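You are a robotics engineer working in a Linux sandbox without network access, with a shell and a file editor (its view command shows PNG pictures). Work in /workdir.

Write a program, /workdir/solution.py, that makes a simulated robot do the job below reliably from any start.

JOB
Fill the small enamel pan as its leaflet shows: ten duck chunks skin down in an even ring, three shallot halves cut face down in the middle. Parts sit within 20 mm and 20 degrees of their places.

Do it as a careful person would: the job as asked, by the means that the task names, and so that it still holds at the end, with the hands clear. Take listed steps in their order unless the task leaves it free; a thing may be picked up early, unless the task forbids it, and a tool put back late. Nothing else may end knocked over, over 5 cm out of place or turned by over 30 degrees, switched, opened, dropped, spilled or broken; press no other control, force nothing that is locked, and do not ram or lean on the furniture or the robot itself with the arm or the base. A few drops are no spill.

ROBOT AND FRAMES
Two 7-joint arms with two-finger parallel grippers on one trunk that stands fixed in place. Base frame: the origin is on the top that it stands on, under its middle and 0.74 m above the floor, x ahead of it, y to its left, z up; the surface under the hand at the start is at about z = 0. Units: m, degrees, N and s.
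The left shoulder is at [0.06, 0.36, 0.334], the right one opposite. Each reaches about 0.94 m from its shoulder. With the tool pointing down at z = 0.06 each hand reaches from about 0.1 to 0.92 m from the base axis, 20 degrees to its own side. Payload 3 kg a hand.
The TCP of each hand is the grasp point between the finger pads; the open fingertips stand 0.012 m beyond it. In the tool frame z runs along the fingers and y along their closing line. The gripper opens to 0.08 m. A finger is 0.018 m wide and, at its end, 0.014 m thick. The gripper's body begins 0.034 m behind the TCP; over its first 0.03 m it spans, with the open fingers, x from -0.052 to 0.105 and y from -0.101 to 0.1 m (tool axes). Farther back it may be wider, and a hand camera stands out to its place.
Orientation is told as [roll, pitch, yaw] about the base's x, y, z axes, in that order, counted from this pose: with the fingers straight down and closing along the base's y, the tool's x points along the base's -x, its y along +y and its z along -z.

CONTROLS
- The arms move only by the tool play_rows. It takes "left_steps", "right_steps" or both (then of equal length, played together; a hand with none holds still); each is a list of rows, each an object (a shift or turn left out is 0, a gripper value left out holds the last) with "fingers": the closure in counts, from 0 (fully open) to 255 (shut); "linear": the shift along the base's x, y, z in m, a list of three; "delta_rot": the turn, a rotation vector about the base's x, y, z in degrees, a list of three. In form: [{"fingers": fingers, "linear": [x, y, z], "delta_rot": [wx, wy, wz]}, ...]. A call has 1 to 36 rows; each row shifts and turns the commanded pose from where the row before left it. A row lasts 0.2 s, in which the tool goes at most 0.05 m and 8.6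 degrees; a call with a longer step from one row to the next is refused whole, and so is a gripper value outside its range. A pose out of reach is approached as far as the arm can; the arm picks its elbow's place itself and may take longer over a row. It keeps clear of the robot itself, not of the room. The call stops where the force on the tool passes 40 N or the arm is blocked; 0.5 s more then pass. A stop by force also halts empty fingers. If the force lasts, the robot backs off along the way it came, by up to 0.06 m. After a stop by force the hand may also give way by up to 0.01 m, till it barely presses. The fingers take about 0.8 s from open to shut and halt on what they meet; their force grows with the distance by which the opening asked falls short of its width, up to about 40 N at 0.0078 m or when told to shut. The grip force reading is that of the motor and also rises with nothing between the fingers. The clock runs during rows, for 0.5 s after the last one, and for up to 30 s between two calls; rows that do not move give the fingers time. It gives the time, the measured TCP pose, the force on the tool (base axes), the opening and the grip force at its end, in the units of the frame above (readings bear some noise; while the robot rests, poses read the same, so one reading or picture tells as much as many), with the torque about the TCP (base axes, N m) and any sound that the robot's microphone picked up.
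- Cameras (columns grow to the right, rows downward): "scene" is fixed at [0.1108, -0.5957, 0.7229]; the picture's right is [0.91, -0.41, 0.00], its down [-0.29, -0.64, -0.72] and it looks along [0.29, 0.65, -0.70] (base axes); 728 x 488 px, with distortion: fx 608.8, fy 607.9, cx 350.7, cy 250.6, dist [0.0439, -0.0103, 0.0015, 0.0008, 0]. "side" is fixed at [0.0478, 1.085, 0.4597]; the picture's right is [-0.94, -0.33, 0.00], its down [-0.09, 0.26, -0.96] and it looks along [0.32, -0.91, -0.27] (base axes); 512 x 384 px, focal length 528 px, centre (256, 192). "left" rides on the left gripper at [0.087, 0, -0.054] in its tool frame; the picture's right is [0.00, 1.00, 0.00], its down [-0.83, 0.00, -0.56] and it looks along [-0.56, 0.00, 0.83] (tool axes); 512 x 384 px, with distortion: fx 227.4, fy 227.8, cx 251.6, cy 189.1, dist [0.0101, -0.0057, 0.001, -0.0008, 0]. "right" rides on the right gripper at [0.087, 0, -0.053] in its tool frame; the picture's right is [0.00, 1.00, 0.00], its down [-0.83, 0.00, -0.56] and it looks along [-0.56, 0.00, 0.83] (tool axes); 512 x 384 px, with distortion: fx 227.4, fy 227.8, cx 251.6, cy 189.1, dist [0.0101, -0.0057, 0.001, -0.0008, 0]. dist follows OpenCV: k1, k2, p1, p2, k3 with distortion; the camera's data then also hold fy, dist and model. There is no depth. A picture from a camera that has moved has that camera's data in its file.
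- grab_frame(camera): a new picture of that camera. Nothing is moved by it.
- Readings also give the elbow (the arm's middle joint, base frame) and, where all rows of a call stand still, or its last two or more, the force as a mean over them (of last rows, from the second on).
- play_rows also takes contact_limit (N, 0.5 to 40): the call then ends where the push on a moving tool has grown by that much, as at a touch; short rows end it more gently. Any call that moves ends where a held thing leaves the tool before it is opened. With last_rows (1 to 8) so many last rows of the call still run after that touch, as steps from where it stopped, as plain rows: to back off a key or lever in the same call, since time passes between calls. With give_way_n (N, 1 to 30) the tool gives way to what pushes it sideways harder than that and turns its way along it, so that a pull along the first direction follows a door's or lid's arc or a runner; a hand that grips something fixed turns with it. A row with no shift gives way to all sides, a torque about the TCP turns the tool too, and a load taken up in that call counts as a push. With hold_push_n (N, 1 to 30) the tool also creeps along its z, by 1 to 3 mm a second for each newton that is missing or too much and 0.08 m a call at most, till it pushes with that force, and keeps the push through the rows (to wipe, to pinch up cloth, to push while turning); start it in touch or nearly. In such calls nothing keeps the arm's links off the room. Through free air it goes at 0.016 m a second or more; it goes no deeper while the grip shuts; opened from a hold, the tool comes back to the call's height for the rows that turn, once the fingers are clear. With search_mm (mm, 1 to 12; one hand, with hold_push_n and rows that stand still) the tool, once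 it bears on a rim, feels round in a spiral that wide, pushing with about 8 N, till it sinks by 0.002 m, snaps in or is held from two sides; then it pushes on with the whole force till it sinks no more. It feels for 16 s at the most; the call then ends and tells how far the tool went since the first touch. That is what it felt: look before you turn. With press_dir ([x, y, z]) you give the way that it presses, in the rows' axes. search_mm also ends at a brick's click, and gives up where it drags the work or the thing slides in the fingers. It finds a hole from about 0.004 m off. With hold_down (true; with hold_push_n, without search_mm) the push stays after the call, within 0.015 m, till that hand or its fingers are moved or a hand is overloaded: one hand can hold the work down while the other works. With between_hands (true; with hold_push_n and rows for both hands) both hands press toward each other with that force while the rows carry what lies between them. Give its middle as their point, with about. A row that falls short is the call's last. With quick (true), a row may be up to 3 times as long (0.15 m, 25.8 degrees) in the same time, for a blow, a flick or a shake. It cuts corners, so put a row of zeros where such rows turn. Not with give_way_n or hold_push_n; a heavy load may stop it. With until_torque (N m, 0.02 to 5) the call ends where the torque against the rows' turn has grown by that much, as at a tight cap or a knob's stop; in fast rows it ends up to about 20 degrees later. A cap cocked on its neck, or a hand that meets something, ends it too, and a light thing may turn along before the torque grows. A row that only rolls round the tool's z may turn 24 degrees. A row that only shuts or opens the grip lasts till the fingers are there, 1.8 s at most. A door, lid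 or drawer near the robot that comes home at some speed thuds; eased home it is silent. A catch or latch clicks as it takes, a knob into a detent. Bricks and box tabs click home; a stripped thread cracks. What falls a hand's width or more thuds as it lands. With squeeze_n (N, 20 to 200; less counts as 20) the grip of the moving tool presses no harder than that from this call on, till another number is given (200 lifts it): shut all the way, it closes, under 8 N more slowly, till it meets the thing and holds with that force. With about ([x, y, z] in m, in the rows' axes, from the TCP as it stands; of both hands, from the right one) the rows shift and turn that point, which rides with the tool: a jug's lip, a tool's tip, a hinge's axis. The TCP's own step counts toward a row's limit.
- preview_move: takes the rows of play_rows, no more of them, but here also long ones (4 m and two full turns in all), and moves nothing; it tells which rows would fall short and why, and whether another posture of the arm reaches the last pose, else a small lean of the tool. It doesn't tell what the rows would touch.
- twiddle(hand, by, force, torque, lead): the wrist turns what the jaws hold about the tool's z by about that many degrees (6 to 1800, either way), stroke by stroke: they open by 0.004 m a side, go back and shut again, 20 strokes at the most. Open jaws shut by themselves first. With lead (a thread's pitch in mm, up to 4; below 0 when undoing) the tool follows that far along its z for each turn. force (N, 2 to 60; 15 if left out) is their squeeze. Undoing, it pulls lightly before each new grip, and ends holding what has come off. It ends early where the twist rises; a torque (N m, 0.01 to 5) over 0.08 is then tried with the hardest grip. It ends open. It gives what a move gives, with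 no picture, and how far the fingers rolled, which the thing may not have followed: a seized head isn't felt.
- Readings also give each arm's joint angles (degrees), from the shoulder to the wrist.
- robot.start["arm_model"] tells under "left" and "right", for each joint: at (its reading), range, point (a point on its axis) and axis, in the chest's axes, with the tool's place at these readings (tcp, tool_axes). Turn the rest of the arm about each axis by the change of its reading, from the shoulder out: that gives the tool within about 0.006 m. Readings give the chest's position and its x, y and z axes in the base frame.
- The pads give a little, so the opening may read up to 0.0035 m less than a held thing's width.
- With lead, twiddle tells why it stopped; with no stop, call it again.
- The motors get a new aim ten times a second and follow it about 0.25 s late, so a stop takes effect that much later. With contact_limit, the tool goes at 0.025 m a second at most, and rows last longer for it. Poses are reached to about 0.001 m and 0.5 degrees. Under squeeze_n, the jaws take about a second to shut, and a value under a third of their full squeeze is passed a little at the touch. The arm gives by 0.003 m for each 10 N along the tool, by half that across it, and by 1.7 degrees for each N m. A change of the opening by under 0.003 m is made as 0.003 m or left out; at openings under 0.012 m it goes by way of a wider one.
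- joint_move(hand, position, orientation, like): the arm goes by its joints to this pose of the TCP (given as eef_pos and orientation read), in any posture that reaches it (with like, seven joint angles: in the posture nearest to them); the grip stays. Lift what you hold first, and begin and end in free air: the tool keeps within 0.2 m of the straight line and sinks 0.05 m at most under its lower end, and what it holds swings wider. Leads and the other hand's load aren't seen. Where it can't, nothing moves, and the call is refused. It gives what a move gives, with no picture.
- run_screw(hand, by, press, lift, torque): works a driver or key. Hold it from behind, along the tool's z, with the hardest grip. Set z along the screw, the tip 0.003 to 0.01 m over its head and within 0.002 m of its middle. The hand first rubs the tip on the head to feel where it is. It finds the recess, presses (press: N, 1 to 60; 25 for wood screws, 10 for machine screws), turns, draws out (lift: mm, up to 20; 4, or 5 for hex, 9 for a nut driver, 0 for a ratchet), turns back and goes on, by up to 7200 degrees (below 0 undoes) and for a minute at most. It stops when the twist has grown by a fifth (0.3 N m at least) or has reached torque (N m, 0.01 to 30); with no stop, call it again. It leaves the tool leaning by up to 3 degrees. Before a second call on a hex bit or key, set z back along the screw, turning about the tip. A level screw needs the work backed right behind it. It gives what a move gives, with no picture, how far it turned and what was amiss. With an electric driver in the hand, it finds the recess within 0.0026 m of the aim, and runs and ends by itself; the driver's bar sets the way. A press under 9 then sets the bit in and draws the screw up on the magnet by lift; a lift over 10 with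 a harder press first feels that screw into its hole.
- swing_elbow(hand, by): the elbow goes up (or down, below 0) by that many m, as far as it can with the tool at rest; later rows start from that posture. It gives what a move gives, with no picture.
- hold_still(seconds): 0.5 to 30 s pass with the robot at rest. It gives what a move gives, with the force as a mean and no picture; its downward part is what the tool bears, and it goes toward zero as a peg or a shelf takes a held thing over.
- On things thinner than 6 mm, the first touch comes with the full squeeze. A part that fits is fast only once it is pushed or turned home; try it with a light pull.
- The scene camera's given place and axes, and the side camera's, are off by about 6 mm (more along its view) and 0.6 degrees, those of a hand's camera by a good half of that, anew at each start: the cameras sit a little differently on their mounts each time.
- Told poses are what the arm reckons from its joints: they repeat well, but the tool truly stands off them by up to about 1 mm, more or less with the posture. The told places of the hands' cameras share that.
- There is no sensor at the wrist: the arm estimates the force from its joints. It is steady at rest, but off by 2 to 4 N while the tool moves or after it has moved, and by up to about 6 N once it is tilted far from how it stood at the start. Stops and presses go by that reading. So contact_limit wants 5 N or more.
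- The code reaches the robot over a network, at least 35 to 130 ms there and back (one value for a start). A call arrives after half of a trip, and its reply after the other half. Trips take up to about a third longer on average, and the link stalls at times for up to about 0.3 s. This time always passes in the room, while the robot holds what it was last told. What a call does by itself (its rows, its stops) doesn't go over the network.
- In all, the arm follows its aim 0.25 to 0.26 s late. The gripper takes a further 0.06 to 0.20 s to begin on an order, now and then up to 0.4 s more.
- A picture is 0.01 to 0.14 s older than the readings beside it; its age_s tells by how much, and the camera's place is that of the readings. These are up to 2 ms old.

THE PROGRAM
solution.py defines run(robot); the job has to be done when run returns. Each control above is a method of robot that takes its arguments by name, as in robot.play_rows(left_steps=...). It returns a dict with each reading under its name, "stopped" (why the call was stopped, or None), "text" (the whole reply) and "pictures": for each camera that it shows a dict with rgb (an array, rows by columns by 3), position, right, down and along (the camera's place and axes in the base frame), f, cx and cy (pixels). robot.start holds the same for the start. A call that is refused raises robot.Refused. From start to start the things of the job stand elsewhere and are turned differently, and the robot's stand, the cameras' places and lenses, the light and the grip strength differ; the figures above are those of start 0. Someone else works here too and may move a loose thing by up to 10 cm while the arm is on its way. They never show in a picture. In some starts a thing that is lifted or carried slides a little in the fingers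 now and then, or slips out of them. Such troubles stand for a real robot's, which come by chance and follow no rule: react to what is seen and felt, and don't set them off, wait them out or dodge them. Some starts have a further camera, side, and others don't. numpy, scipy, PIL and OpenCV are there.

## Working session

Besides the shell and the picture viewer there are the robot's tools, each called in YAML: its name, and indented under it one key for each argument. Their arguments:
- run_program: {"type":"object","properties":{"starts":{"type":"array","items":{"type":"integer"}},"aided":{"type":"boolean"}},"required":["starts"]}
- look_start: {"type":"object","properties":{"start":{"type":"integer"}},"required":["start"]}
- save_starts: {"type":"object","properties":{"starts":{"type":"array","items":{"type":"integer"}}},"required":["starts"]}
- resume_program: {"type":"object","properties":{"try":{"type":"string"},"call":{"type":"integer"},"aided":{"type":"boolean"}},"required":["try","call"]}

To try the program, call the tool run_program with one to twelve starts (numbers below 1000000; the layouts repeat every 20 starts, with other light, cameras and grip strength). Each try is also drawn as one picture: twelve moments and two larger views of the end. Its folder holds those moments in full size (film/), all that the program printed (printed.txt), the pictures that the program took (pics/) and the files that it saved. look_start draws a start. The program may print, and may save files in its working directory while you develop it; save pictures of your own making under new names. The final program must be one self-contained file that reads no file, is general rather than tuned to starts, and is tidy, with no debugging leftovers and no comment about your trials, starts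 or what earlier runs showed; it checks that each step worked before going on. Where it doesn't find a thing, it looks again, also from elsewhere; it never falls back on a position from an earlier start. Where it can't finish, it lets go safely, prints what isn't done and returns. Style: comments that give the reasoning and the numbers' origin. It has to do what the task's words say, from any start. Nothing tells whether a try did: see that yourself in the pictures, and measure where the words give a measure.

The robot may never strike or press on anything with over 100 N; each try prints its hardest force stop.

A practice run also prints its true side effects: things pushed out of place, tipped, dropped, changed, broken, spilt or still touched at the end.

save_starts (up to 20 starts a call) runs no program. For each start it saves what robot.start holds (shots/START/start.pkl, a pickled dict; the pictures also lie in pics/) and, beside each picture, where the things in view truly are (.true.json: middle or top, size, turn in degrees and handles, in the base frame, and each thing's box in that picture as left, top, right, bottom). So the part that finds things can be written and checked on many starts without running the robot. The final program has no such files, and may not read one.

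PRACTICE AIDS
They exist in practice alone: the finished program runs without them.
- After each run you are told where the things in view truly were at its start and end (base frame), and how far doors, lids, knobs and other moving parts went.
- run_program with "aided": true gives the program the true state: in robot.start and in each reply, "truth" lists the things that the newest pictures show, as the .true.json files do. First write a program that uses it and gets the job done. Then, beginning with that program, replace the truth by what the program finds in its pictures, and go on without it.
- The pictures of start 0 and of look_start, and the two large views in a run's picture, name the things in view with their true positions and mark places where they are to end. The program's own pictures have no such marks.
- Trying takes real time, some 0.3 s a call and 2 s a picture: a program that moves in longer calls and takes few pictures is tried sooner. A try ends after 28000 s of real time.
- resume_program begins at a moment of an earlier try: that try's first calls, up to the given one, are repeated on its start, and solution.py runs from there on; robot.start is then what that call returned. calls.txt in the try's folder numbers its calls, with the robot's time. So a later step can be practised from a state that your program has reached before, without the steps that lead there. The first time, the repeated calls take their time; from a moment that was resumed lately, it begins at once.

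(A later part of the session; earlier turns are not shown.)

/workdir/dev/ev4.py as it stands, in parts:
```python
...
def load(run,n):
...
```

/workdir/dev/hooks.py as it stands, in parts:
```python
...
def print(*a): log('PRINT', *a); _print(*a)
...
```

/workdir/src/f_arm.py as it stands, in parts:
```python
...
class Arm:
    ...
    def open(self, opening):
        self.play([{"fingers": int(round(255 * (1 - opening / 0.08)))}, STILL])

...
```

run_program:
  starts: [101,111,116,117,100,108]

```text
start 101: the program ran to its end; ended at 1230 s after 626 calls; force stops 0; side effects: none; picture: runs/020_start101/film.png
truly, at the start (base frame, m): small enamel pan middle [0.36, 0.007, 0.022], turned -90.0 degrees; smoked duck chunk middle [0.237, 0.226, 0.022], turned 100.0 degrees; smoked duck chunk middle [0.275, 0.176, 0.022], turned -80.0 degrees; smoked duck chunk middle [0.311, 0.229, 0.022], turned 92.0 degrees; smoked duck chunk middle [0.349, 0.178, 0.022], turned 86.0 degrees; smoked duck chunk middle [0.385, 0.231, 0.022], turned -101.0 degrees; smoked duck chunk middle [0.423, 0.18, 0.022], turned 89.0 degrees; smoked duck chunk middle [0.249, -0.226, 0.022], turned 87.0 degrees; smoked duck chunk middle [0.286, -0.174, 0.022], turned -103.0 degrees; smoked duck chunk middle [0.323, -0.226, 0.022], turned 77.0 degrees; smoked duck chunk middle [0.36, -0.174, 0.022], turned 104.0 degrees; halved shallot middle [0.397, -0.226, 0.02], turned 90.0 degrees; halved shallot middle [0.434, -0.174, 0.02], turned 140.0 degrees; halved shallot middle [0.422, -0.293, 0.01], turned 99.0 degrees; press barrel middle [0.435, -0.36, 0.038], turned -90.0 degrees; narrow walnut board middle [0.36, -0.2, 0.005], turned -90.0 degrees
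truly, at the end (base frame, m): small enamel pan middle [0.36, 0.007, 0.022], turned -90.0 degrees; smoked duck chunk middle [0.428, -0.018, 0.018], turned -108.0 degrees; smoked duck chunk middle [0.291, 0.028, 0.018], turned -109.0 degrees; smoked duck chunk middle [0.404, -0.052, 0.018], turned -144.0 degrees; smoked duck chunk middle [0.319, -0.054, 0.018], turned 144.0 degrees; smoked duck chunk middle [0.318, 0.064, 0.018], turned 36.0 degrees; smoked duck chunk middle [0.361, -0.066, 0.018], turned -180.0 degrees; smoked duck chunk middle [0.291, -0.017, 0.018], turned 108.0 degrees; smoked duck chunk middle [0.429, 0.029, 0.018], turned -71.0 degrees; smoked duck chunk middle [0.404, 0.064, 0.018], turned 144.0 degrees; smoked duck chunk middle [0.36, 0.079, 0.018], turned 0.0 degrees; halved shallot middle [0.347, 0.027, 0.015], turned 90.0 degrees; halved shallot middle [0.384, 0.006, 0.015], turned 140.0 degrees; halved shallot middle [0.349, -0.015, 0.015], turned 99.0 degrees; press barrel middle [0.435, -0.36, 0.038], turned -90.0 degrees; wire smoker grid middle [0.397, 0.362, 0.015], turned -90.0 degrees
Looking again: a chunk is no longer where it was.

start 111: the program ran to its end; ended at 1217 s after 620 calls; force stops 0; side effects: none; picture: runs/020_start111/film.png
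truly, at the start (base frame, m): small enamel pan middle [0.31, 0.0, 0.022], turned -90.0 degrees; smoked duck chunk middle [0.18, 0.228, 0.022], turned 97.0 degrees; smoked duck chunk middle [0.215, 0.175, 0.022], turned -83.0 degrees; smoked duck chunk middle [0.254, 0.226, 0.022], turned 89.0 degrees; smoked duck chunk middle [0.289, 0.173, 0.022], turned 82.0 degrees; smoked duck chunk middle [0.328, 0.224, 0.022], turned -104.0 degrees; smoked duck chunk middle [0.363, 0.171, 0.022], turned 85.0 degrees; smoked duck chunk middle [0.199, -0.22, 0.022], turned 86.0 degrees; smoked duck chunk middle [0.237, -0.169, 0.022], turned -104.0 degrees; smoked duck chunk middle [0.273, -0.222, 0.022], turned 76.0 degrees; smoked duck chunk middle [0.311, -0.17, 0.022], turned 103.0 degrees; halved shallot middle [0.329, -0.234, 0.02], turned 31.0 degrees; halved shallot middle [0.385, -0.172, 0.02], turned 139.0 degrees; halved shallot middle [0.414, -0.282, 0.01], turned -46.0 degrees; duck pan leaflet middle [0.584, -0.04, 0.133], turned -91.0 degrees; press barrel middle [0.385, -0.36, 0.038], turned -90.0 degrees
truly, at the end (base frame, m): small enamel pan middle [0.31, 0.0, 0.022], turned -90.0 degrees; smoked duck chunk middle [0.353, -0.059, 0.018], turned -144.0 degrees; smoked duck chunk middle [0.354, 0.058, 0.018], turned -36.0 degrees; smoked duck chunk middle [0.269, 0.059, 0.018], turned -144.0 degrees; smoked duck chunk middle [0.311, 0.072, 0.018], turned 180.0 degrees; smoked duck chunk middle [0.241, 0.021, 0.018], turned -107.0 degrees; smoked duck chunk middle [0.31, -0.073, 0.018], turned -180.0 degrees; smoked duck chunk middle [0.24, -0.022, 0.018], turned -72.0 degrees; smoked duck chunk middle [0.38, -0.022, 0.018], turned -108.0 degrees; smoked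 duck chunk middle [0.379, 0.024, 0.018], turned 108.0 degrees; smoked duck chunk middle [0.268, -0.06, 0.018], turned 144.0 degrees; halved shallot middle [0.297, -0.022, 0.015], turned 29.0 degrees; halved shallot middle [0.333, -0.001, 0.015], turned 139.0 degrees; halved shallot middle [0.3, 0.019, 0.015], turned 149.0 degrees; duck pan leaflet middle [0.584, -0.04, 0.133], turned -91.0 degrees; press barrel middle [0.385, -0.36, 0.038], turned -90.0 degrees
Looking again: a shallot is no longer where it was.

start 116: the program ran to its end; ended at 1248 s after 651 calls; force stops 0; side effects: none; picture: runs/020_start116/film.png
truly, at the start (base frame, m): small enamel pan middle [0.36, 0.1, 0.022], turned -90.0 degrees; smoked duck chunk middle [0.235, 0.318, 0.022], turned 102.0 degrees; smoked duck chunk middle [0.276, 0.269, 0.022], turned -78.0 degrees; smoked duck chunk middle [0.309, 0.323, 0.022], turned 94.0 degrees; smoked duck chunk middle [0.349, 0.274, 0.022], turned 88.0 degrees; smoked duck chunk middle [0.383, 0.328, 0.022], turned -99.0 degrees; smoked duck chunk middle [0.423, 0.278, 0.022], turned 91.0 degrees; smoked duck chunk middle [0.235, -0.125, 0.022], turned 85.0 degrees; smoked duck chunk middle [0.275, -0.074, 0.022], turned -105.0 degrees; smoked duck chunk middle [0.309, -0.128, 0.022], turned 75.0 degrees; smoked duck chunk middle [0.349, -0.077, 0.022], turned 102.0 degrees; halved shallot middle [0.383, -0.131, 0.02], turned 88.0 degrees; halved shallot middle [0.441, -0.077, 0.02], turned -95.0 degrees; halved shallot middle [0.524, -0.146, 0.01], turned 180.0 degrees; wire smoker grid middle [0.397, 0.462, 0.015], turned -90.0 degrees; duck pan leaflet middle [0.63, 0.101, 0.133], turned -88.0 degrees
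truly, at the end (base frame, m): small enamel pan middle [0.36, 0.1, 0.022], turned -90.0 degrees; smoked duck chunk middle [0.402, 0.159, 0.018], turned -36.0 degrees; smoked duck chunk middle [0.428, 0.078, 0.018], turned -108.0 degrees; smoked duck chunk middle [0.29, 0.078, 0.018], turned -72.0 degrees; smoked duck chunk middle [0.29, 0.122, 0.018], turned 72.0 degrees; smoked duck chunk middle [0.429, 0.122, 0.018], turned -73.0 degrees; smoked duck chunk middle [0.317, 0.159, 0.018], turned 36.0 degrees; smoked duck chunk middle [0.319, 0.039, 0.018], turned 143.0 degrees; smoked duck chunk middle [0.36, 0.173, 0.018], turned 180.0 degrees; smoked duck chunk middle [0.359, 0.028, 0.018], turned -180.0 degrees; smoked duck chunk middle [0.403, 0.041, 0.018], turned -144.0 degrees; halved shallot middle [0.347, 0.079, 0.015], turned 87.0 degrees; halved shallot middle [0.384, 0.1, 0.015], turned -95.0 degrees; halved shallot middle [0.347, 0.122, 0.015], turned -45.0 degrees; duck pan leaflet middle [0.63, 0.101, 0.133], turned -88.0 degrees; wire smoker grid middle [0.397, 0.462, 0.015], turned -90.0 degrees
Looking again: a chunk is no longer where it was.

start 117: the program ran to its end; ended at 1183 s after 620 calls; force stops 0; side effects: none; picture: runs/020_start117/film.png
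truly, at the start (base frame, m): small enamel pan middle [0.311, 0.096, 0.022], turned -90.0 degrees; smoked duck chunk middle [0.23, 0.334, 0.022], turned 97.0 degrees; smoked duck chunk middle [0.266, 0.281, 0.022], turned -82.0 degrees; smoked duck chunk middle [0.304, 0.332, 0.022], turned 89.0 degrees; smoked duck chunk middle [0.34, 0.28, 0.022], turned 83.0 degrees; smoked duck chunk middle [0.378, 0.331, 0.022], turned -104.0 degrees; smoked duck chunk middle [0.414, 0.278, 0.022], turned 86.0 degrees; smoked duck chunk middle [0.236, -0.125, 0.022], turned 82.0 degrees; smoked duck chunk middle [0.278, -0.077, 0.022], turned -108.0 degrees; smoked duck chunk middle [0.31, -0.132, 0.022], turned 72.0 degrees; smoked duck chunk middle [0.351, -0.084, 0.022], turned 98.0 degrees; halved shallot middle [0.383, -0.139, 0.02], turned 84.0 degrees; halved shallot middle [0.425, -0.091, 0.02], turned 134.0 degrees; halved shallot middle [0.527, -0.147, 0.01], turned 180.0 degrees; duck pan leaflet middle [0.629, 0.1, 0.133], turned -90.0 degrees; wire smoker grid middle [0.397, 0.462, 0.015], turned -90.0 degrees
truly, at the end (base frame, m): small enamel pan middle [0.311, 0.096, 0.022], turned -90.0 degrees; smoked duck chunk middle [0.269, 0.154, 0.018], turned 36.0 degrees; smoked duck chunk middle [0.313, 0.168, 0.018], turned 0.0 degrees; smoked duck chunk middle [0.242, 0.073, 0.018], turned 108.0 degrees; smoked duck chunk middle [0.356, 0.153, 0.018], turned 144.0 degrees; smoked duck chunk middle [0.241, 0.116, 0.018], turned 72.0 degrees; smoked duck chunk middle [0.27, 0.035, 0.018], turned 145.0 degrees; smoked duck chunk middle [0.379, 0.118, 0.018], turned 108.0 degrees; smoked duck chunk middle [0.352, 0.035, 0.018], turned -144.0 degrees; smoked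 duck chunk middle [0.381, 0.073, 0.018], turned 72.0 degrees; smoked duck chunk middle [0.313, 0.022, 0.018], turned 180.0 degrees; halved shallot middle [0.296, 0.116, 0.015], turned 84.0 degrees; halved shallot middle [0.335, 0.095, 0.015], turned 135.0 degrees; halved shallot middle [0.3, 0.076, 0.015], turned 165.0 degrees; duck pan leaflet middle [0.629, 0.1, 0.133], turned -90.0 degrees; wire smoker grid middle [0.397, 0.462, 0.015], turned -90.0 degrees
Looking again: the hand touched something over a shallot.

start 100: the program ran to its end; ended at 1091 s after 558 calls; force stops 0; side effects: none; picture: runs/020_start100/film.png
truly, at the start (base frame, m): small enamel pan middle [0.357, 0.002, 0.022], turned -88.0 degrees; smoked duck chunk middle [0.252, 0.226, 0.022], turned 100.0 degrees; smoked duck chunk middle [0.29, 0.175, 0.022], turned -80.0 degrees; smoked duck chunk middle [0.326, 0.228, 0.022], turned 92.0 degrees; smoked duck chunk middle [0.364, 0.177, 0.022], turned 86.0 degrees; smoked duck chunk middle [0.4, 0.23, 0.022], turned -101.0 degrees; smoked duck chunk middle [0.438, 0.179, 0.022], turned 88.0 degrees; smoked duck chunk middle [0.251, -0.241, 0.022], turned 88.0 degrees; smoked duck chunk middle [0.287, -0.188, 0.022], turned -102.0 degrees; smoked duck chunk middle [0.325, -0.24, 0.022], turned 78.0 degrees; smoked duck chunk middle [0.361, -0.187, 0.022], turned 105.0 degrees; halved shallot middle [0.399, -0.238, 0.02], turned 91.0 degrees; halved shallot middle [0.435, -0.186, 0.02], turned 141.0 degrees; halved shallot middle [0.467, -0.255, 0.02], turned 128.0 degrees; duck pan leaflet middle [0.633, 0.087, 0.133], turned -91.0 degrees; press barrel middle [0.435, -0.36, 0.038], turned -90.0 degrees
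truly, at the end (base frame, m): small enamel pan middle [0.357, 0.002, 0.022], turned -88.0 degrees; smoked duck chunk middle [0.426, -0.019, 0.018], turned -106.0 degrees; smoked duck chunk middle [0.425, 0.027, 0.018], turned -70.0 degrees; smoked duck chunk middle [0.286, 0.021, 0.018], turned -106.0 degrees; smoked duck chunk middle [0.402, -0.054, 0.018], turned 39.0 degrees; smoked duck chunk middle [0.29, -0.024, 0.018], turned -70.0 degrees; smoked duck chunk middle [0.313, 0.061, 0.018], turned 38.0 degrees; smoked duck chunk middle [0.395, 0.065, 0.018], turned 146.0 degrees; smoked duck chunk middle [0.317, -0.057, 0.018], turned -35.0 degrees; smoked duck chunk middle [0.358, -0.07, 0.018], turned 2.0 degrees; smoked duck chunk middle [0.353, 0.075, 0.018], turned 2.0 degrees; halved shallot middle [0.345, -0.018, 0.015], turned 152.0 degrees; halved shallot middle [0.342, 0.023, 0.015], turned 143.0 degrees; halved shallot middle [0.382, 0.003, 0.015], turned 130.0 degrees; duck pan leaflet middle [0.633, 0.087, 0.133], turned -91.0 degrees; narrow walnut board middle [0.364, 0.203, 0.005], turned -88.0 degrees

start 108: the program ran to its end; ended at 1328 s after 658 calls; force stops 0; side effects: none; picture: runs/020_start108/film.png
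truly, at the start (base frame, m): small enamel pan middle [0.362, 0.105, 0.022], turned -89.0 degrees; smoked duck chunk middle [0.214, 0.332, 0.022], turned 98.0 degrees; smoked duck chunk middle [0.25, 0.279, 0.022], turned -82.0 degrees; smoked duck chunk middle [0.288, 0.331, 0.022], turned 90.0 degrees; smoked duck chunk middle [0.324, 0.278, 0.022], turned 83.0 degrees; smoked duck chunk middle [0.362, 0.33, 0.022], turned -103.0 degrees; smoked duck chunk middle [0.398, 0.277, 0.022], turned 86.0 degrees; smoked duck chunk middle [0.218, -0.138, 0.022], turned 86.0 degrees; smoked duck chunk middle [0.257, -0.088, 0.022], turned -104.0 degrees; smoked duck chunk middle [0.292, -0.141, 0.022], turned 76.0 degrees; smoked duck chunk middle [0.331, -0.09, 0.022], turned 102.0 degrees; halved shallot middle [0.366, -0.143, 0.02], turned 88.0 degrees; halved shallot middle [0.405, -0.092, 0.02], turned 138.0 degrees; halved shallot middle [0.44, -0.183, 0.016], turned 82.0 degrees; duck pan leaflet middle [0.631, 0.071, 0.133], turned -92.0 degrees; wire smoker grid middle [0.397, 0.462, 0.015], turned -90.0 degrees
truly, at the end (base frame, m): small enamel pan middle [0.362, 0.105, 0.022], turned -89.0 degrees; smoked duck chunk middle [0.362, 0.177, 0.018], turned 1.0 degrees; smoked duck chunk middle [0.403, 0.164, 0.018], turned -36.0 degrees; smoked duck chunk middle [0.293, 0.126, 0.018], turned 72.0 degrees; smoked duck chunk middle [0.43, 0.128, 0.018], turned -72.0 degrees; smoked duck chunk middle [0.318, 0.162, 0.018], turned -144.0 degrees; smoked duck chunk middle [0.319, 0.045, 0.018], turned 145.0 degrees; smoked duck chunk middle [0.431, 0.083, 0.018], turned -107.0 degrees; smoked duck chunk middle [0.404, 0.045, 0.018], turned -144.0 degrees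; smoked duck chunk middle [0.364, 0.032, 0.018], turned -179.0 degrees; smoked duck chunk middle [0.293, 0.081, 0.018], turned 109.0 degrees; halved shallot middle [0.349, 0.125, 0.015], turned 134.0 degrees; halved shallot middle [0.387, 0.104, 0.015], turned 139.0 degrees; halved shallot middle [0.351, 0.085, 0.015], turned 82.0 degrees; duck pan leaflet middle [0.631, 0.071, 0.133], turned -92.0 degrees; press barrel middle [0.435, -0.26, 0.038], turned -90.0 degrees
Looking again: a chunk is no longer where it was.
```

```bash
cd /workdir; cat src/*.py | cmp - solution.py && echo same; ls runs/020_start101 runs/020_start101/film; ls runs/020_start101/pics | tail -8; cat runs/020_start101/printed.txt | cut -c1-300; tail -3 runs/020_start101/calls.txt | cut -c1-200
```

```text
same
runs/020_start101:
calls.txt
film
film.png
pics
printed.txt
solution.py

runs/020_start101/film:
00_0s.png
01_35s.png
02_73s.png
03_149s.png
04_210s.png
05_294s.png
06_364s.png
07_534s.png
08_738s.png
09_911s.png
10_1067s.png
11_1230s.png
670_left.json
670_left.png
673_left.json
673_left.png
675_left.json
675_left.png
677_left.json
677_left.png
Looking again: a chunk is no longer where it was.
624 1226.6 s joint_move
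625 1227.7 s play_rows
626 1230.0 s joint_move
```

View /workdir/runs/020_start101/film.png

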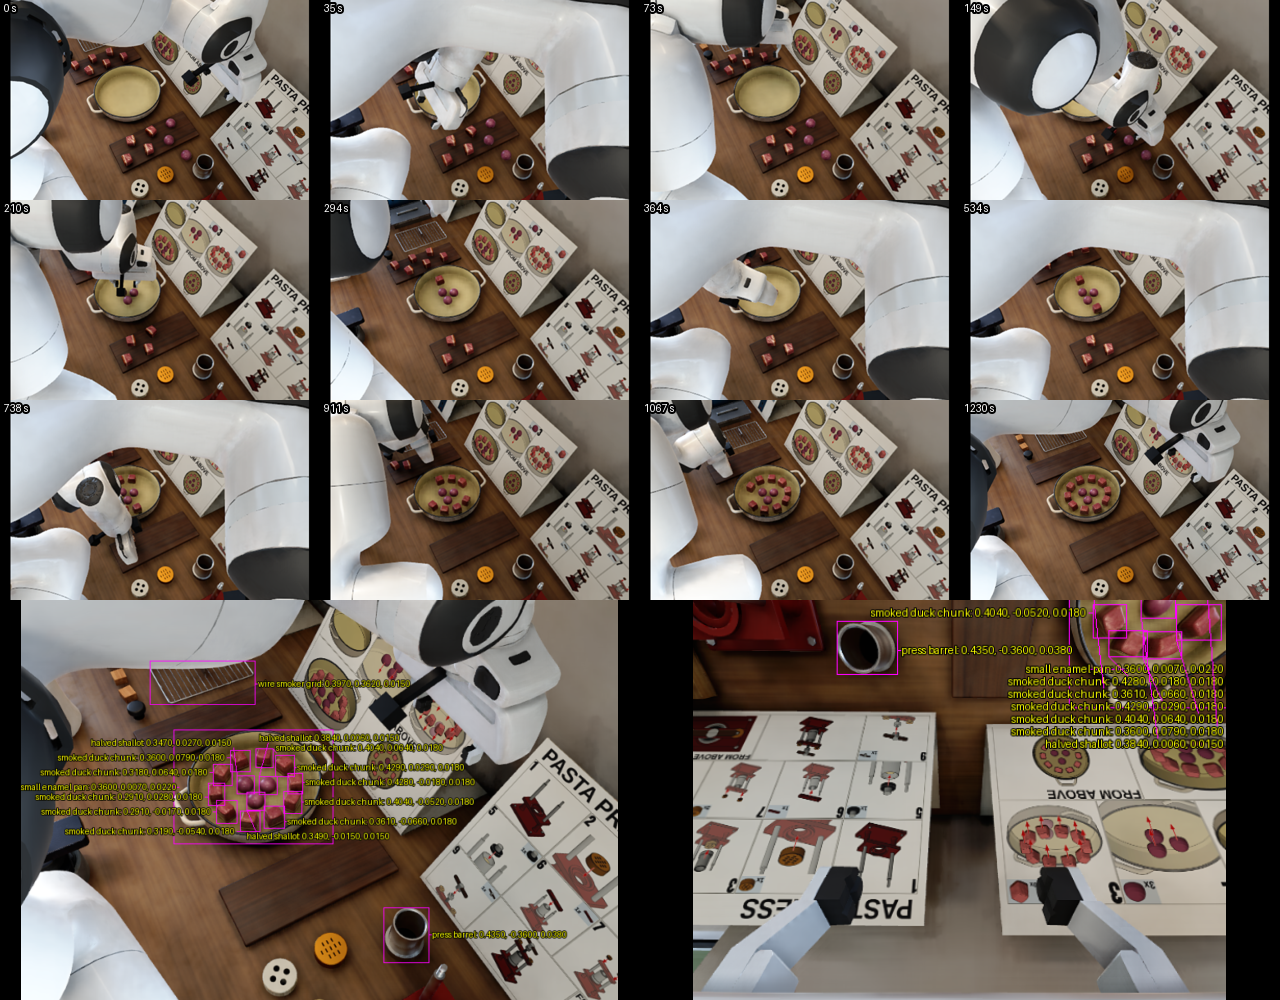

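```bash
cd /workdir; cat > dev/judge.py <<'E'
import numpy as np,sys
def judge(name,pan,chunks,shallots):
    c=np.array(pan[:2],float); yaw=pan[2]+90; w=lambda a,p:(a+p/2)%p-p/2
    out=[]
    for pts,r,bs in ((chunks,76,np.arange(18,360,36)),(shallots,28,np.arange(0,360,120))):
        P=c+r*np.c_[np.cos(np.radians(bs+yaw)),np.sin(np.radians(bs+yaw))]
        d=np.linalg.norm(np.array(pts)[:,None,:2]-P,axis=2); k=d.argmin(1)
        assert len(set(k))==len(bs)==len(pts)
        out.append(f'{d.min(1).max():.1f} mm')
        if r==76: out.append(f'{np.abs(w(np.array(pts)[:,2]-bs[k]-yaw-90,180)).max():.0f} deg')
    print(name,'chunks',out[0],out[1],'shallots',out[2])
for l in sys.stdin:
    if l.strip():
        n,*v=l.split(); v=list(map(float,v)); judge(n,v[:3],np.reshape(v[3:33],(10,3)),np.reshape(v[33:],(3,2)))
E
python3 dev/judge.py <<'E'
101 360 7 -90 428 -18 -108 291 28 -109 404 -52 -144 319 -54 144 318 64 36 361 -66 -180 291 -17 108 429 29 -71 404 64 144 360 79 0 347 27 384 6 349 -15
111 310 0 -90 353 -59 -144 354 58 -36 269 59 -144 311 72 180 241 21 -107 310 -73 -180 240 -22 -72 380 -22 -108 379 24 108 268 -60 144 297 -22 333 -1 300 19
116 360 100 -90 402 159 -36 428 78 -108 290 78 -72 290 122 72 429 122 -73 317 159 36 319 39 143 360 173 180 359 28 -180 403 41 -144 347 79 384 100 347 122
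117 311 96 -90 269 154 36 313 168 0 242 73 108 356 153 144 241 116 72 270 35 145 379 118 108 352 35 -144 381 73 72 313 22 180 296 116 335 95 300 76
100 357 2 -88 426 -19 -106 425 27 -70 286 21 -106 402 -54 39 290 -24 -70 313 61 38 395 65 146 317 -57 -35 358 -70 2 353 75 2 345 -18 342 23 382 3
108 362 105 -89 362 177 1 403 164 -36 293 126 72 430 128 -72 318 162 -144 319 45 145 431 83 -107 404 45 -144 364 32 -179 293 81 109 349 125 387 104 351 85
E
cat runs/020_start101/pics/677_left.json; ls runs/020_start101/pics | wc -l
cat > dev/ends.py <<'E'
import sys,glob,json,numpy as np,cv2
ims=[]
for a in sys.argv[2:]:
    run,x,y=a.split(':'); c=np.array([float(x)/1000,float(y)/1000,.02]); best=None
    fs=sorted(glob.glob(f'/workdir/runs/{run}/pics/*.json'),key=lambda f:int(f.split('/')[-1].split('_')[0]))
    for f in fs[-12:]:
        j=json.load(open(f)); r=c-j['position']; l=np.array([r@j[k] for k in ('right','down','along')])
        u,v=l[:2]/l[2]*j['f']+[j['cx'],j['cy']]; h=int(.13/l[2]*j['f'])
        if l[2]>0 and h<u<512-h and h*.7<v<300-h*.7 and (best is None or h>best[0]): best=h,int(u),int(v),f
    h,u,v,f=best; im=cv2.getRectSubPix(cv2.imread(f[:-4]+'png'),(2*h,2*h),(u,v))
    im=cv2.resize(im,(440,440),interpolation=cv2.INTER_CUBIC); cv2.putText(im,run,(4,16),0,.55,(255,255,255),2); ims.append(im)
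while len(ims)%3: ims.append(ims[0]*0)
cv2.imwrite(sys.argv[1],np.vstack([np.hstack(ims[i:i+3]) for i in range(0,len(ims),3)]))
E
python3 dev/ends.py /tmp/ends020.png 020_start101:360:7 020_start111:310:0 020_start116:360:100 020_start117:311:96 020_start100:357:2 020_start108:362:105
```

```text
101 chunks 5.2 mm 1 deg shallots 4.4 mm
111 chunks 4.4 mm 1 deg shallots 6.6 mm
116 chunks 4.5 mm 1 deg shallots 4.0 mm
117 chunks 4.5 mm 1 deg shallots 5.2 mm
100 chunks 4.7 mm 1 deg shallots 4.9 mm
108 chunks 4.2 mm 1 deg shallots 5.2 mm
{"position": [0.2035, -0.052, 0.3327], "right": [0.1759, 0.9844, -0.0048], "down": [0.9844, -0.1759, 0.0025], "along": [0.0016, -0.0052, -1.0], "f": 227.4, "cx": 251.6, "cy": 189.1, "fy": 227.8, "dist": [0.0101, -0.0057, 0.001, -0.0008, 0], "model": "radial", "age_s": 0.09}274
```

View /tmp/ends020.png

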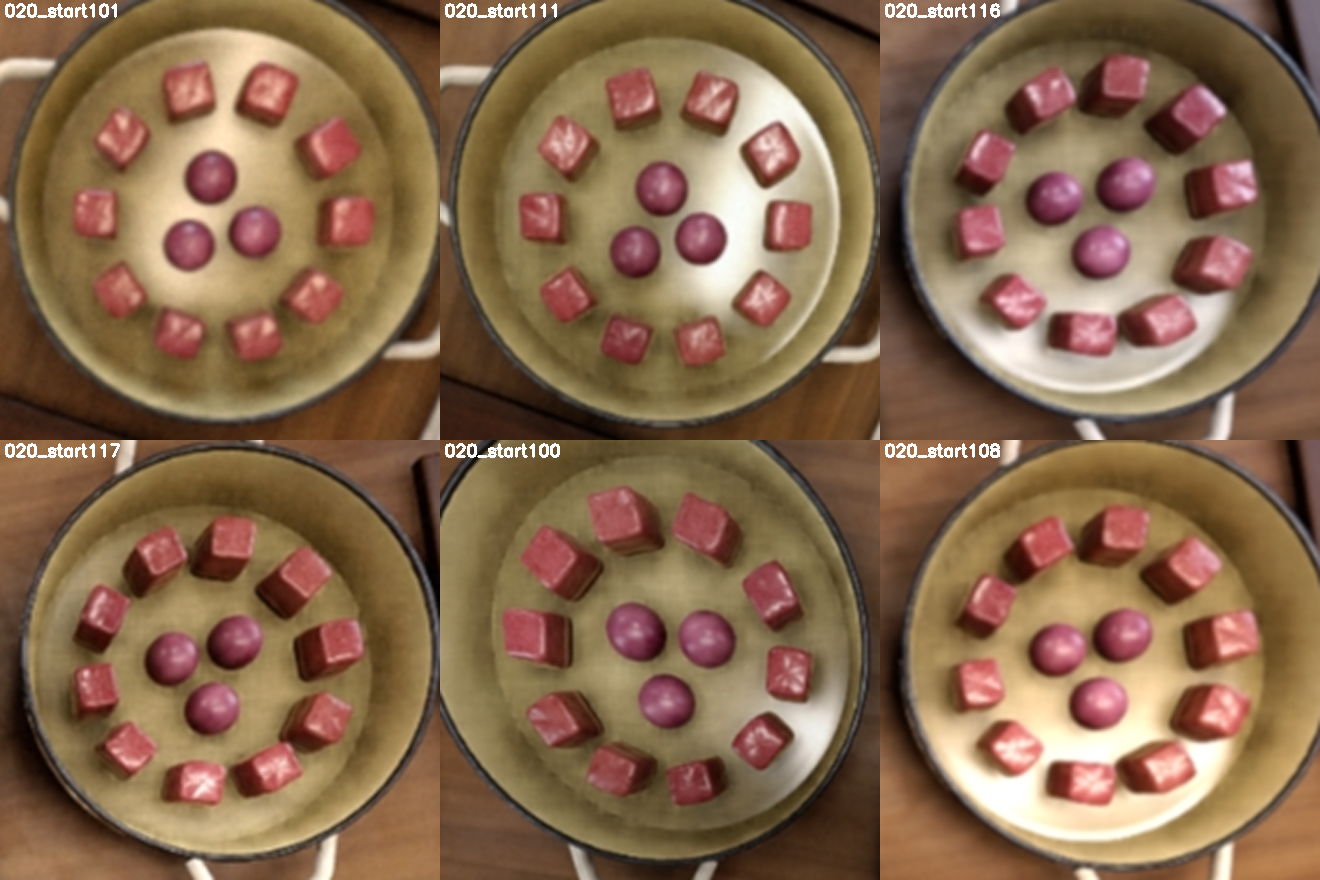

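run_program:
  starts: [102,103,104,105,106,107,109]

```text
start 102: the program ran to its end; ended at 1172 s after 620 calls; force stops 0; side effects: none; picture: runs/021_start102/film.png
truly, at the start (base frame, m): small enamel pan middle [0.316, 0.106, 0.022], turned -90.0 degrees; smoked duck chunk middle [0.232, 0.333, 0.022], turned 97.0 degrees; smoked duck chunk middle [0.267, 0.28, 0.022], turned -83.0 degrees; smoked duck chunk middle [0.306, 0.331, 0.022], turned 89.0 degrees; smoked duck chunk middle [0.341, 0.278, 0.022], turned 82.0 degrees; smoked duck chunk middle [0.38, 0.329, 0.022], turned -104.0 degrees; smoked duck chunk middle [0.415, 0.276, 0.022], turned 85.0 degrees; smoked duck chunk middle [0.251, -0.115, 0.022], turned 85.0 degrees; smoked duck chunk middle [0.29, -0.064, 0.022], turned -105.0 degrees; smoked duck chunk middle [0.325, -0.117, 0.022], turned 75.0 degrees; smoked duck chunk middle [0.364, -0.066, 0.022], turned 102.0 degrees; halved shallot middle [0.399, -0.12, 0.02], turned 88.0 degrees; halved shallot middle [0.437, -0.069, 0.02], turned 138.0 degrees; halved shallot middle [0.391, -0.19, 0.01], turned 166.0 degrees; duck pan leaflet middle [0.633, 0.058, 0.133], turned -92.0 degrees; narrow walnut board middle [0.363, -0.092, 0.005], turned -92.0 degrees
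truly, at the end (base frame, m): small enamel pan middle [0.316, 0.106, 0.022], turned -90.0 degrees; smoked duck chunk middle [0.274, 0.166, 0.018], turned 36.0 degrees; smoked duck chunk middle [0.317, 0.178, 0.018], turned 0.0 degrees; smoked duck chunk middle [0.248, 0.083, 0.018], turned 108.0 degrees; smoked duck chunk middle [0.275, 0.046, 0.018], turned 144.0 degrees; smoked duck chunk middle [0.246, 0.126, 0.018], turned -108.0 degrees; smoked duck chunk middle [0.359, 0.165, 0.018], turned 145.0 degrees; smoked duck chunk middle [0.385, 0.13, 0.018], turned 109.0 degrees; smoked duck chunk middle [0.318, 0.033, 0.018], turned 180.0 degrees; smoked duck chunk middle [0.386, 0.085, 0.018], turned 72.0 degrees; smoked duck chunk middle [0.36, 0.047, 0.018], turned -144.0 degrees; halved shallot middle [0.342, 0.107, 0.015], turned 88.0 degrees; halved shallot middle [0.306, 0.085, 0.015], turned 141.0 degrees; halved shallot middle [0.303, 0.129, 0.015], turned -59.0 degrees; duck pan leaflet middle [0.633, 0.058, 0.133], turned -92.0 degrees; narrow walnut board middle [0.363, -0.092, 0.005], turned -92.0 degrees
Looking again: the fingers closed to 0.000 m on a shallot.

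start 103: the program ran to its end; ended at 1106 s after 571 calls; force stops 0; side effects: none; picture: runs/021_start103/film.png
truly, at the start (base frame, m): small enamel pan middle [0.347, -0.001, 0.022], turned -87.0 degrees; smoked duck chunk middle [0.249, 0.226, 0.022], turned 99.0 degrees; smoked duck chunk middle [0.286, 0.174, 0.022], turned -81.0 degrees; smoked duck chunk middle [0.323, 0.226, 0.022], turned 90.0 degrees; smoked duck chunk middle [0.36, 0.174, 0.022], turned 84.0 degrees; smoked duck chunk middle [0.397, 0.226, 0.022], turned -102.0 degrees; smoked duck chunk middle [0.434, 0.174, 0.022], turned 87.0 degrees; smoked duck chunk middle [0.219, -0.238, 0.022], turned 88.0 degrees; smoked duck chunk middle [0.256, -0.186, 0.022], turned -103.0 degrees; smoked duck chunk middle [0.293, -0.238, 0.022], turned 78.0 degrees; smoked duck chunk middle [0.33, -0.186, 0.022], turned 104.0 degrees; halved shallot middle [0.367, -0.238, 0.02], turned 90.0 degrees; halved shallot middle [0.404, -0.186, 0.02], turned 140.0 degrees; halved shallot middle [0.446, -0.249, 0.02], turned 85.0 degrees; press barrel middle [0.435, -0.36, 0.038], turned -90.0 degrees; duck pan leaflet middle [0.631, 0.029, 0.133], turned -87.0 degrees
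truly, at the end (base frame, m): small enamel pan middle [0.347, -0.001, 0.022], turned -87.0 degrees; smoked duck chunk middle [0.416, -0.021, 0.018], turned -105.0 degrees; smoked duck chunk middle [0.3, 0.054, 0.018], turned -141.0 degrees; smoked duck chunk middle [0.276, 0.018, 0.018], turned -105.0 degrees; smoked duck chunk middle [0.414, 0.024, 0.018], turned -69.0 degrees; smoked duck chunk middle [0.35, -0.073, 0.018], turned -177.0 degrees; smoked duck chunk middle [0.308, -0.063, 0.018], turned 147.0 degrees; smoked duck chunk middle [0.28, -0.027, 0.018], turned 111.0 degrees; smoked duck chunk middle [0.387, 0.059, 0.018], turned -33.0 degrees; smoked duck chunk middle [0.392, -0.058, 0.018], turned -141.0 degrees; smoked duck chunk middle [0.342, 0.071, 0.018], turned 3.0 degrees; halved shallot middle [0.37, -0.001, 0.015], turned 78.0 degrees; halved shallot middle [0.335, -0.025, 0.015], turned 142.0 degrees; halved shallot middle [0.332, 0.02, 0.015], turned 118.0 degrees; press barrel middle [0.435, -0.36, 0.038], turned -90.0 degrees; duck pan leaflet middle [0.631, 0.029, 0.133], turned -87.0 degrees

start 104: the program ran to its end; ended at 1422 s after 701 calls; force stops 0; side effects: none; picture: runs/021_start104/film.png
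truly, at the start (base frame, m): small enamel pan middle [0.362, -0.008, 0.022], turned -89.0 degrees; smoked duck chunk middle [0.175, 0.211, 0.022], turned 103.0 degrees; smoked duck chunk middle [0.216, 0.162, 0.022], turned -77.0 degrees; smoked duck chunk middle [0.249, 0.217, 0.022], turned 95.0 degrees; smoked duck chunk middle [0.29, 0.168, 0.022], turned 89.0 degrees; smoked duck chunk middle [0.322, 0.223, 0.022], turned -98.0 degrees; smoked duck chunk middle [0.364, 0.174, 0.022], turned 91.0 degrees; smoked duck chunk middle [0.249, -0.226, 0.022], turned 87.0 degrees; smoked duck chunk middle [0.286, -0.174, 0.022], turned -103.0 degrees; smoked duck chunk middle [0.323, -0.226, 0.022], turned 77.0 degrees; smoked duck chunk middle [0.36, -0.174, 0.022], turned 104.0 degrees; halved shallot middle [0.397, -0.226, 0.02], turned 90.0 degrees; halved shallot middle [0.434, -0.174, 0.02], turned 140.0 degrees; halved shallot middle [0.466, -0.295, 0.01], turned 90.0 degrees; duck pan leaflet middle [0.629, 0.0, 0.133], turned -90.0 degrees; wire smoker grid middle [0.397, 0.362, 0.015], turned -90.0 degrees
truly, at the end (base frame, m): small enamel pan middle [0.362, -0.008, 0.022], turned -89.0 degrees; smoked duck chunk middle [0.431, 0.013, 0.018], turned -71.0 degrees; smoked duck chunk middle [0.293, 0.012, 0.018], turned -107.0 degrees; smoked duck chunk middle [0.407, -0.066, 0.018], turned -143.0 degrees; smoked duck chunk middle [0.406, 0.05, 0.018], turned -35.0 degrees; smoked duck chunk middle [0.431, -0.03, 0.018], turned -107.0 degrees; smoked duck chunk middle [0.319, 0.049, 0.018], turned -143.0 degrees; smoked duck chunk middle [0.321, -0.068, 0.018], turned 145.0 degrees; smoked duck chunk middle [0.364, -0.081, 0.018], turned 1.0 degrees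; smoked duck chunk middle [0.36, 0.064, 0.018], turned 1.0 degrees; smoked duck chunk middle [0.294, -0.032, 0.018], turned -72.0 degrees; halved shallot middle [0.348, 0.013, 0.015], turned 90.0 degrees; halved shallot middle [0.385, -0.008, 0.015], turned 140.0 degrees; halved shallot middle [0.35, -0.029, 0.015], turned 61.0 degrees; duck pan leaflet middle [0.629, 0.0, 0.133], turned -90.0 degrees; pasta press leaflet middle [0.619, -0.49, 0.133], turned -90.0 degrees
Looking again: a chunk is no longer where it was.
Looking again: the right hand did not arrive (stopped in row 23 (right hand): the held thing left the tool; the commanded pose is now the measured one).

start 105: the program ran to its end; ended at 1226 s after 640 calls; force stops 0; side effects: none; picture: runs/021_start105/film.png
truly, at the start (base frame, m): small enamel pan middle [0.356, 0.1, 0.022], turned -88.0 degrees; smoked duck chunk middle [0.241, 0.325, 0.022], turned 101.0 degrees; smoked duck chunk middle [0.28, 0.274, 0.022], turned -79.0 degrees; smoked duck chunk middle [0.315, 0.328, 0.022], turned 93.0 degrees; smoked duck chunk middle [0.354, 0.278, 0.022], turned 87.0 degrees; smoked duck chunk middle [0.389, 0.332, 0.022], turned -100.0 degrees; smoked duck chunk middle [0.428, 0.281, 0.022], turned 89.0 degrees; smoked duck chunk middle [0.25, -0.134, 0.022], turned 85.0 degrees; smoked duck chunk middle [0.289, -0.083, 0.022], turned -105.0 degrees; smoked duck chunk middle [0.324, -0.136, 0.022], turned 75.0 degrees; smoked duck chunk middle [0.363, -0.086, 0.022], turned 102.0 degrees; halved shallot middle [0.398, -0.139, 0.02], turned 88.0 degrees; halved shallot middle [0.437, -0.089, 0.02], turned 138.0 degrees; halved shallot middle [0.472, -0.142, 0.02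], turned -172.0 degrees; press barrel middle [0.435, -0.26, 0.038], turned -90.0 degrees; narrow walnut board middle [0.362, -0.112, 0.005], turned -92.0 degrees
truly, at the end (base frame, m): small enamel pan middle [0.356, 0.1, 0.022], turned -88.0 degrees; smoked duck chunk middle [0.311, 0.158, 0.018], turned -142.0 degrees; smoked duck chunk middle [0.286, 0.118, 0.018], turned -106.0 degrees; smoked duck chunk middle [0.396, 0.161, 0.018], turned 145.0 degrees; smoked duck chunk middle [0.288, 0.075, 0.018], turned 110.0 degrees; smoked duck chunk middle [0.355, 0.173, 0.018], turned -178.0 degrees; smoked duck chunk middle [0.315, 0.04, 0.018], turned 146.0 degrees; smoked duck chunk middle [0.423, 0.126, 0.018], turned 110.0 degrees; smoked duck chunk middle [0.4, 0.042, 0.018], turned -142.0 degrees; smoked duck chunk middle [0.425, 0.08, 0.018], turned 74.0 degrees; smoked duck chunk middle [0.359, 0.028, 0.018], turned -178.0 degrees; halved shallot middle [0.342, 0.121, 0.015], turned 105.0 degrees; halved shallot middle [0.345, 0.079, 0.015], turned 129.0 degrees; halved shallot middle [0.379, 0.101, 0.015], turned -171.0 degrees; press barrel middle [0.435, -0.26, 0.038], turned -90.0 degrees; narrow walnut board middle [0.362, -0.112, 0.005], turned -92.0 degrees
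Looking again: the fingers closed to 0.000 m on a shallot.

start 106: the program ran to its end; ended at 1071 s after 553 calls; force stops 0; side effects: none; picture: runs/021_start106/film.png
truly, at the start (base frame, m): small enamel pan middle [0.332, -0.007, 0.022], turned -88.0 degrees; smoked duck chunk middle [0.184, 0.236, 0.022], turned 96.0 degrees; smoked duck chunk middle [0.218, 0.182, 0.022], turned -84.0 degrees; smoked duck chunk middle [0.258, 0.232, 0.022], turned 87.0 degrees; smoked duck chunk middle [0.292, 0.178, 0.022], turned 81.0 degrees; smoked duck chunk middle [0.332, 0.228, 0.022], turned -105.0 degrees; smoked duck chunk middle [0.366, 0.174, 0.022], turned 84.0 degrees; smoked duck chunk middle [0.245, -0.244, 0.022], turned 87.0 degrees; smoked duck chunk middle [0.283, -0.193, 0.022], turned -104.0 degrees; smoked duck chunk middle [0.319, -0.245, 0.022], turned 76.0 degrees; smoked duck chunk middle [0.357, -0.194, 0.022], turned 103.0 degrees; halved shallot middle [0.393, -0.247, 0.02], turned 89.0 degrees; halved shallot middle [0.431, -0.195, 0.02], turned 139.0 degrees; halved shallot middle [0.462, -0.275, 0.02], turned 24.0 degrees; pasta press leaflet middle [0.619, -0.49, 0.133], turned -90.0 degrees; duck pan leaflet middle [0.615, 0.023, 0.133], turned -90.0 degrees
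truly, at the end (base frame, m): small enamel pan middle [0.332, -0.007, 0.022], turned -88.0 degrees; smoked duck chunk middle [0.265, -0.034, 0.018], turned -71.0 degrees; smoked duck chunk middle [0.262, 0.012, 0.018], turned -106.0 degrees; smoked duck chunk middle [0.401, -0.03, 0.018], turned -107.0 degrees; smoked duck chunk middle [0.288, 0.05, 0.018], turned 37.0 degrees; smoked duck chunk middle [0.401, 0.015, 0.018], turned -71.0 degrees; smoked duck chunk middle [0.374, 0.053, 0.018], turned -34.0 degrees; smoked duck chunk middle [0.291, -0.067, 0.018], turned 146.0 degrees; smoked duck chunk middle [0.334, -0.08, 0.018], turned -179.0 degrees; smoked duck chunk middle [0.376, -0.065, 0.018], turned 38.0 degrees; smoked duck chunk middle [0.331, 0.065, 0.018], turned 1.0 degrees; halved shallot middle [0.321, -0.029, 0.015], turned 151.0 degrees; halved shallot middle [0.318, 0.014, 0.015], turned 140.0 degrees; halved shallot middle [0.357, -0.008, 0.015], turned 25.0 degrees; duck pan leaflet middle [0.615, 0.023, 0.133], turned -90.0 degrees; pasta press leaflet middle [0.619, -0.49, 0.133], turned -90.0 degrees

start 107: the program ran to its end; ended at 1205 s after 627 calls; force stops 0; side effects: none; picture: runs/021_start107/film.png
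truly, at the start (base frame, m): small enamel pan middle [0.36, 0.0, 0.022], turned -90.0 degrees; smoked duck chunk middle [0.236, 0.224, 0.022], turned 99.0 degrees; smoked duck chunk middle [0.273, 0.172, 0.022], turned -81.0 degrees; smoked duck chunk middle [0.31, 0.224, 0.022], turned 91.0 degrees; smoked duck chunk middle [0.347, 0.172, 0.022], turned 84.0 degrees; smoked duck chunk middle [0.384, 0.225, 0.022], turned -102.0 degrees; smoked duck chunk middle [0.421, 0.173, 0.022], turned 87.0 degrees; smoked duck chunk middle [0.265, -0.235, 0.022], turned 88.0 degrees; smoked duck chunk middle [0.301, -0.183, 0.022], turned -102.0 degrees; smoked duck chunk middle [0.339, -0.234, 0.022], turned 78.0 degrees; smoked duck chunk middle [0.375, -0.181, 0.022], turned 105.0 degrees; halved shallot middle [0.412, -0.233, 0.02], turned 91.0 degrees; halved shallot middle [0.449, -0.18, 0.02], turned 141.0 degrees; halved shallot middle [0.486, -0.232, 0.02], turned -169.0 degrees; pasta press leaflet middle [0.619, -0.49, 0.133], turned -90.0 degrees; press barrel middle [0.435, -0.36, 0.038], turned -90.0 degrees
truly, at the end (base frame, m): small enamel pan middle [0.36, 0.0, 0.022], turned -90.0 degrees; smoked duck chunk middle [0.291, 0.023, 0.018], turned -108.0 degrees; smoked duck chunk middle [0.429, -0.022, 0.018], turned -108.0 degrees; smoked duck chunk middle [0.401, -0.059, 0.018], turned -144.0 degrees; smoked duck chunk middle [0.359, 0.071, 0.018], turned 179.0 degrees; smoked duck chunk middle [0.32, 0.061, 0.018], turned 36.0 degrees; smoked duck chunk middle [0.361, -0.073, 0.018], turned 179.0 degrees; smoked duck chunk middle [0.428, 0.022, 0.018], turned -72.0 degrees; smoked duck chunk middle [0.29, -0.023, 0.018], turned 108.0 degrees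; smoked duck chunk middle [0.402, 0.058, 0.018], turned 144.0 degrees; smoked duck chunk middle [0.316, -0.058, 0.018], turned 144.0 degrees; halved shallot middle [0.347, -0.022, 0.015], turned 90.0 degrees; halved shallot middle [0.384, 0.0, 0.015], turned 141.0 degrees; halved shallot middle [0.347, 0.02, 0.015], turned 161.0 degrees; pasta press leaflet middle [0.619, -0.49, 0.133], turned -90.0 degrees; press barrel middle [0.435, -0.36, 0.038], turned -90.0 degrees
Looking again: the hand touched something over a shallot.

start 109: the program ran to its end; ended at 1225 s after 633 calls; force stops 0; side effects: none; picture: runs/021_start109/film.png
truly, at the start (base frame, m): small enamel pan middle [0.36, 0.0, 0.022], turned -90.0 degrees; smoked duck chunk middle [0.226, 0.216, 0.022], turned 102.0 degrees; smoked duck chunk middle [0.266, 0.166, 0.022], turned -78.0 degrees; smoked duck chunk middle [0.3, 0.221, 0.022], turned 94.0 degrees; smoked duck chunk middle [0.34, 0.171, 0.022], turned 88.0 degrees; smoked duck chunk middle [0.374, 0.225, 0.022], turned -99.0 degrees; smoked duck chunk middle [0.414, 0.176, 0.022], turned 90.0 degrees; smoked duck chunk middle [0.249, -0.226, 0.022], turned 87.0 degrees; smoked duck chunk middle [0.286, -0.174, 0.022], turned -103.0 degrees; smoked duck chunk middle [0.323, -0.226, 0.022], turned 77.0 degrees; smoked duck chunk middle [0.36, -0.174, 0.022], turned 104.0 degrees; halved shallot middle [0.397, -0.226, 0.02], turned 90.0 degrees; halved shallot middle [0.434, -0.174, 0.02], turned 140.0 degrees; halved shallot middle [0.471, -0.226, 0.02], turned -170.0 degrees; wire smoker grid middle [0.397, 0.362, 0.015], turned -90.0 degrees; duck pan leaflet middle [0.636, -0.006, 0.133], turned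 -90.0 degrees
truly, at the end (base frame, m): small enamel pan middle [0.36, 0.0, 0.022], turned -90.0 degrees; smoked duck chunk middle [0.429, 0.02, 0.018], turned -72.0 degrees; smoked duck chunk middle [0.291, 0.022, 0.018], turned -108.0 degrees; smoked duck chunk middle [0.362, -0.072, 0.018], turned 0.0 degrees; smoked duck chunk middle [0.316, 0.058, 0.018], turned 36.0 degrees; smoked duck chunk middle [0.429, -0.023, 0.018], turned 72.0 degrees; smoked duck chunk middle [0.402, -0.06, 0.018], turned 36.0 degrees; smoked duck chunk middle [0.29, -0.022, 0.018], turned -72.0 degrees; smoked duck chunk middle [0.315, -0.058, 0.018], turned 144.0 degrees; smoked duck chunk middle [0.401, 0.058, 0.018], turned 144.0 degrees; smoked duck chunk middle [0.361, 0.072, 0.018], turned 0.0 degrees; halved shallot middle [0.348, -0.022, 0.015], turned 90.0 degrees; halved shallot middle [0.348, 0.02, 0.015], turned 138.0 degrees; halved shallot middle [0.385, 0.0, 0.015], turned -170.0 degrees; duck pan leaflet middle [0.636, -0.006, 0.133], turned -90.0 degrees; press barrel middle [0.435, -0.36, 0.038], turned -90.0 degrees
Looking again: a chunk is no longer where it was.
```

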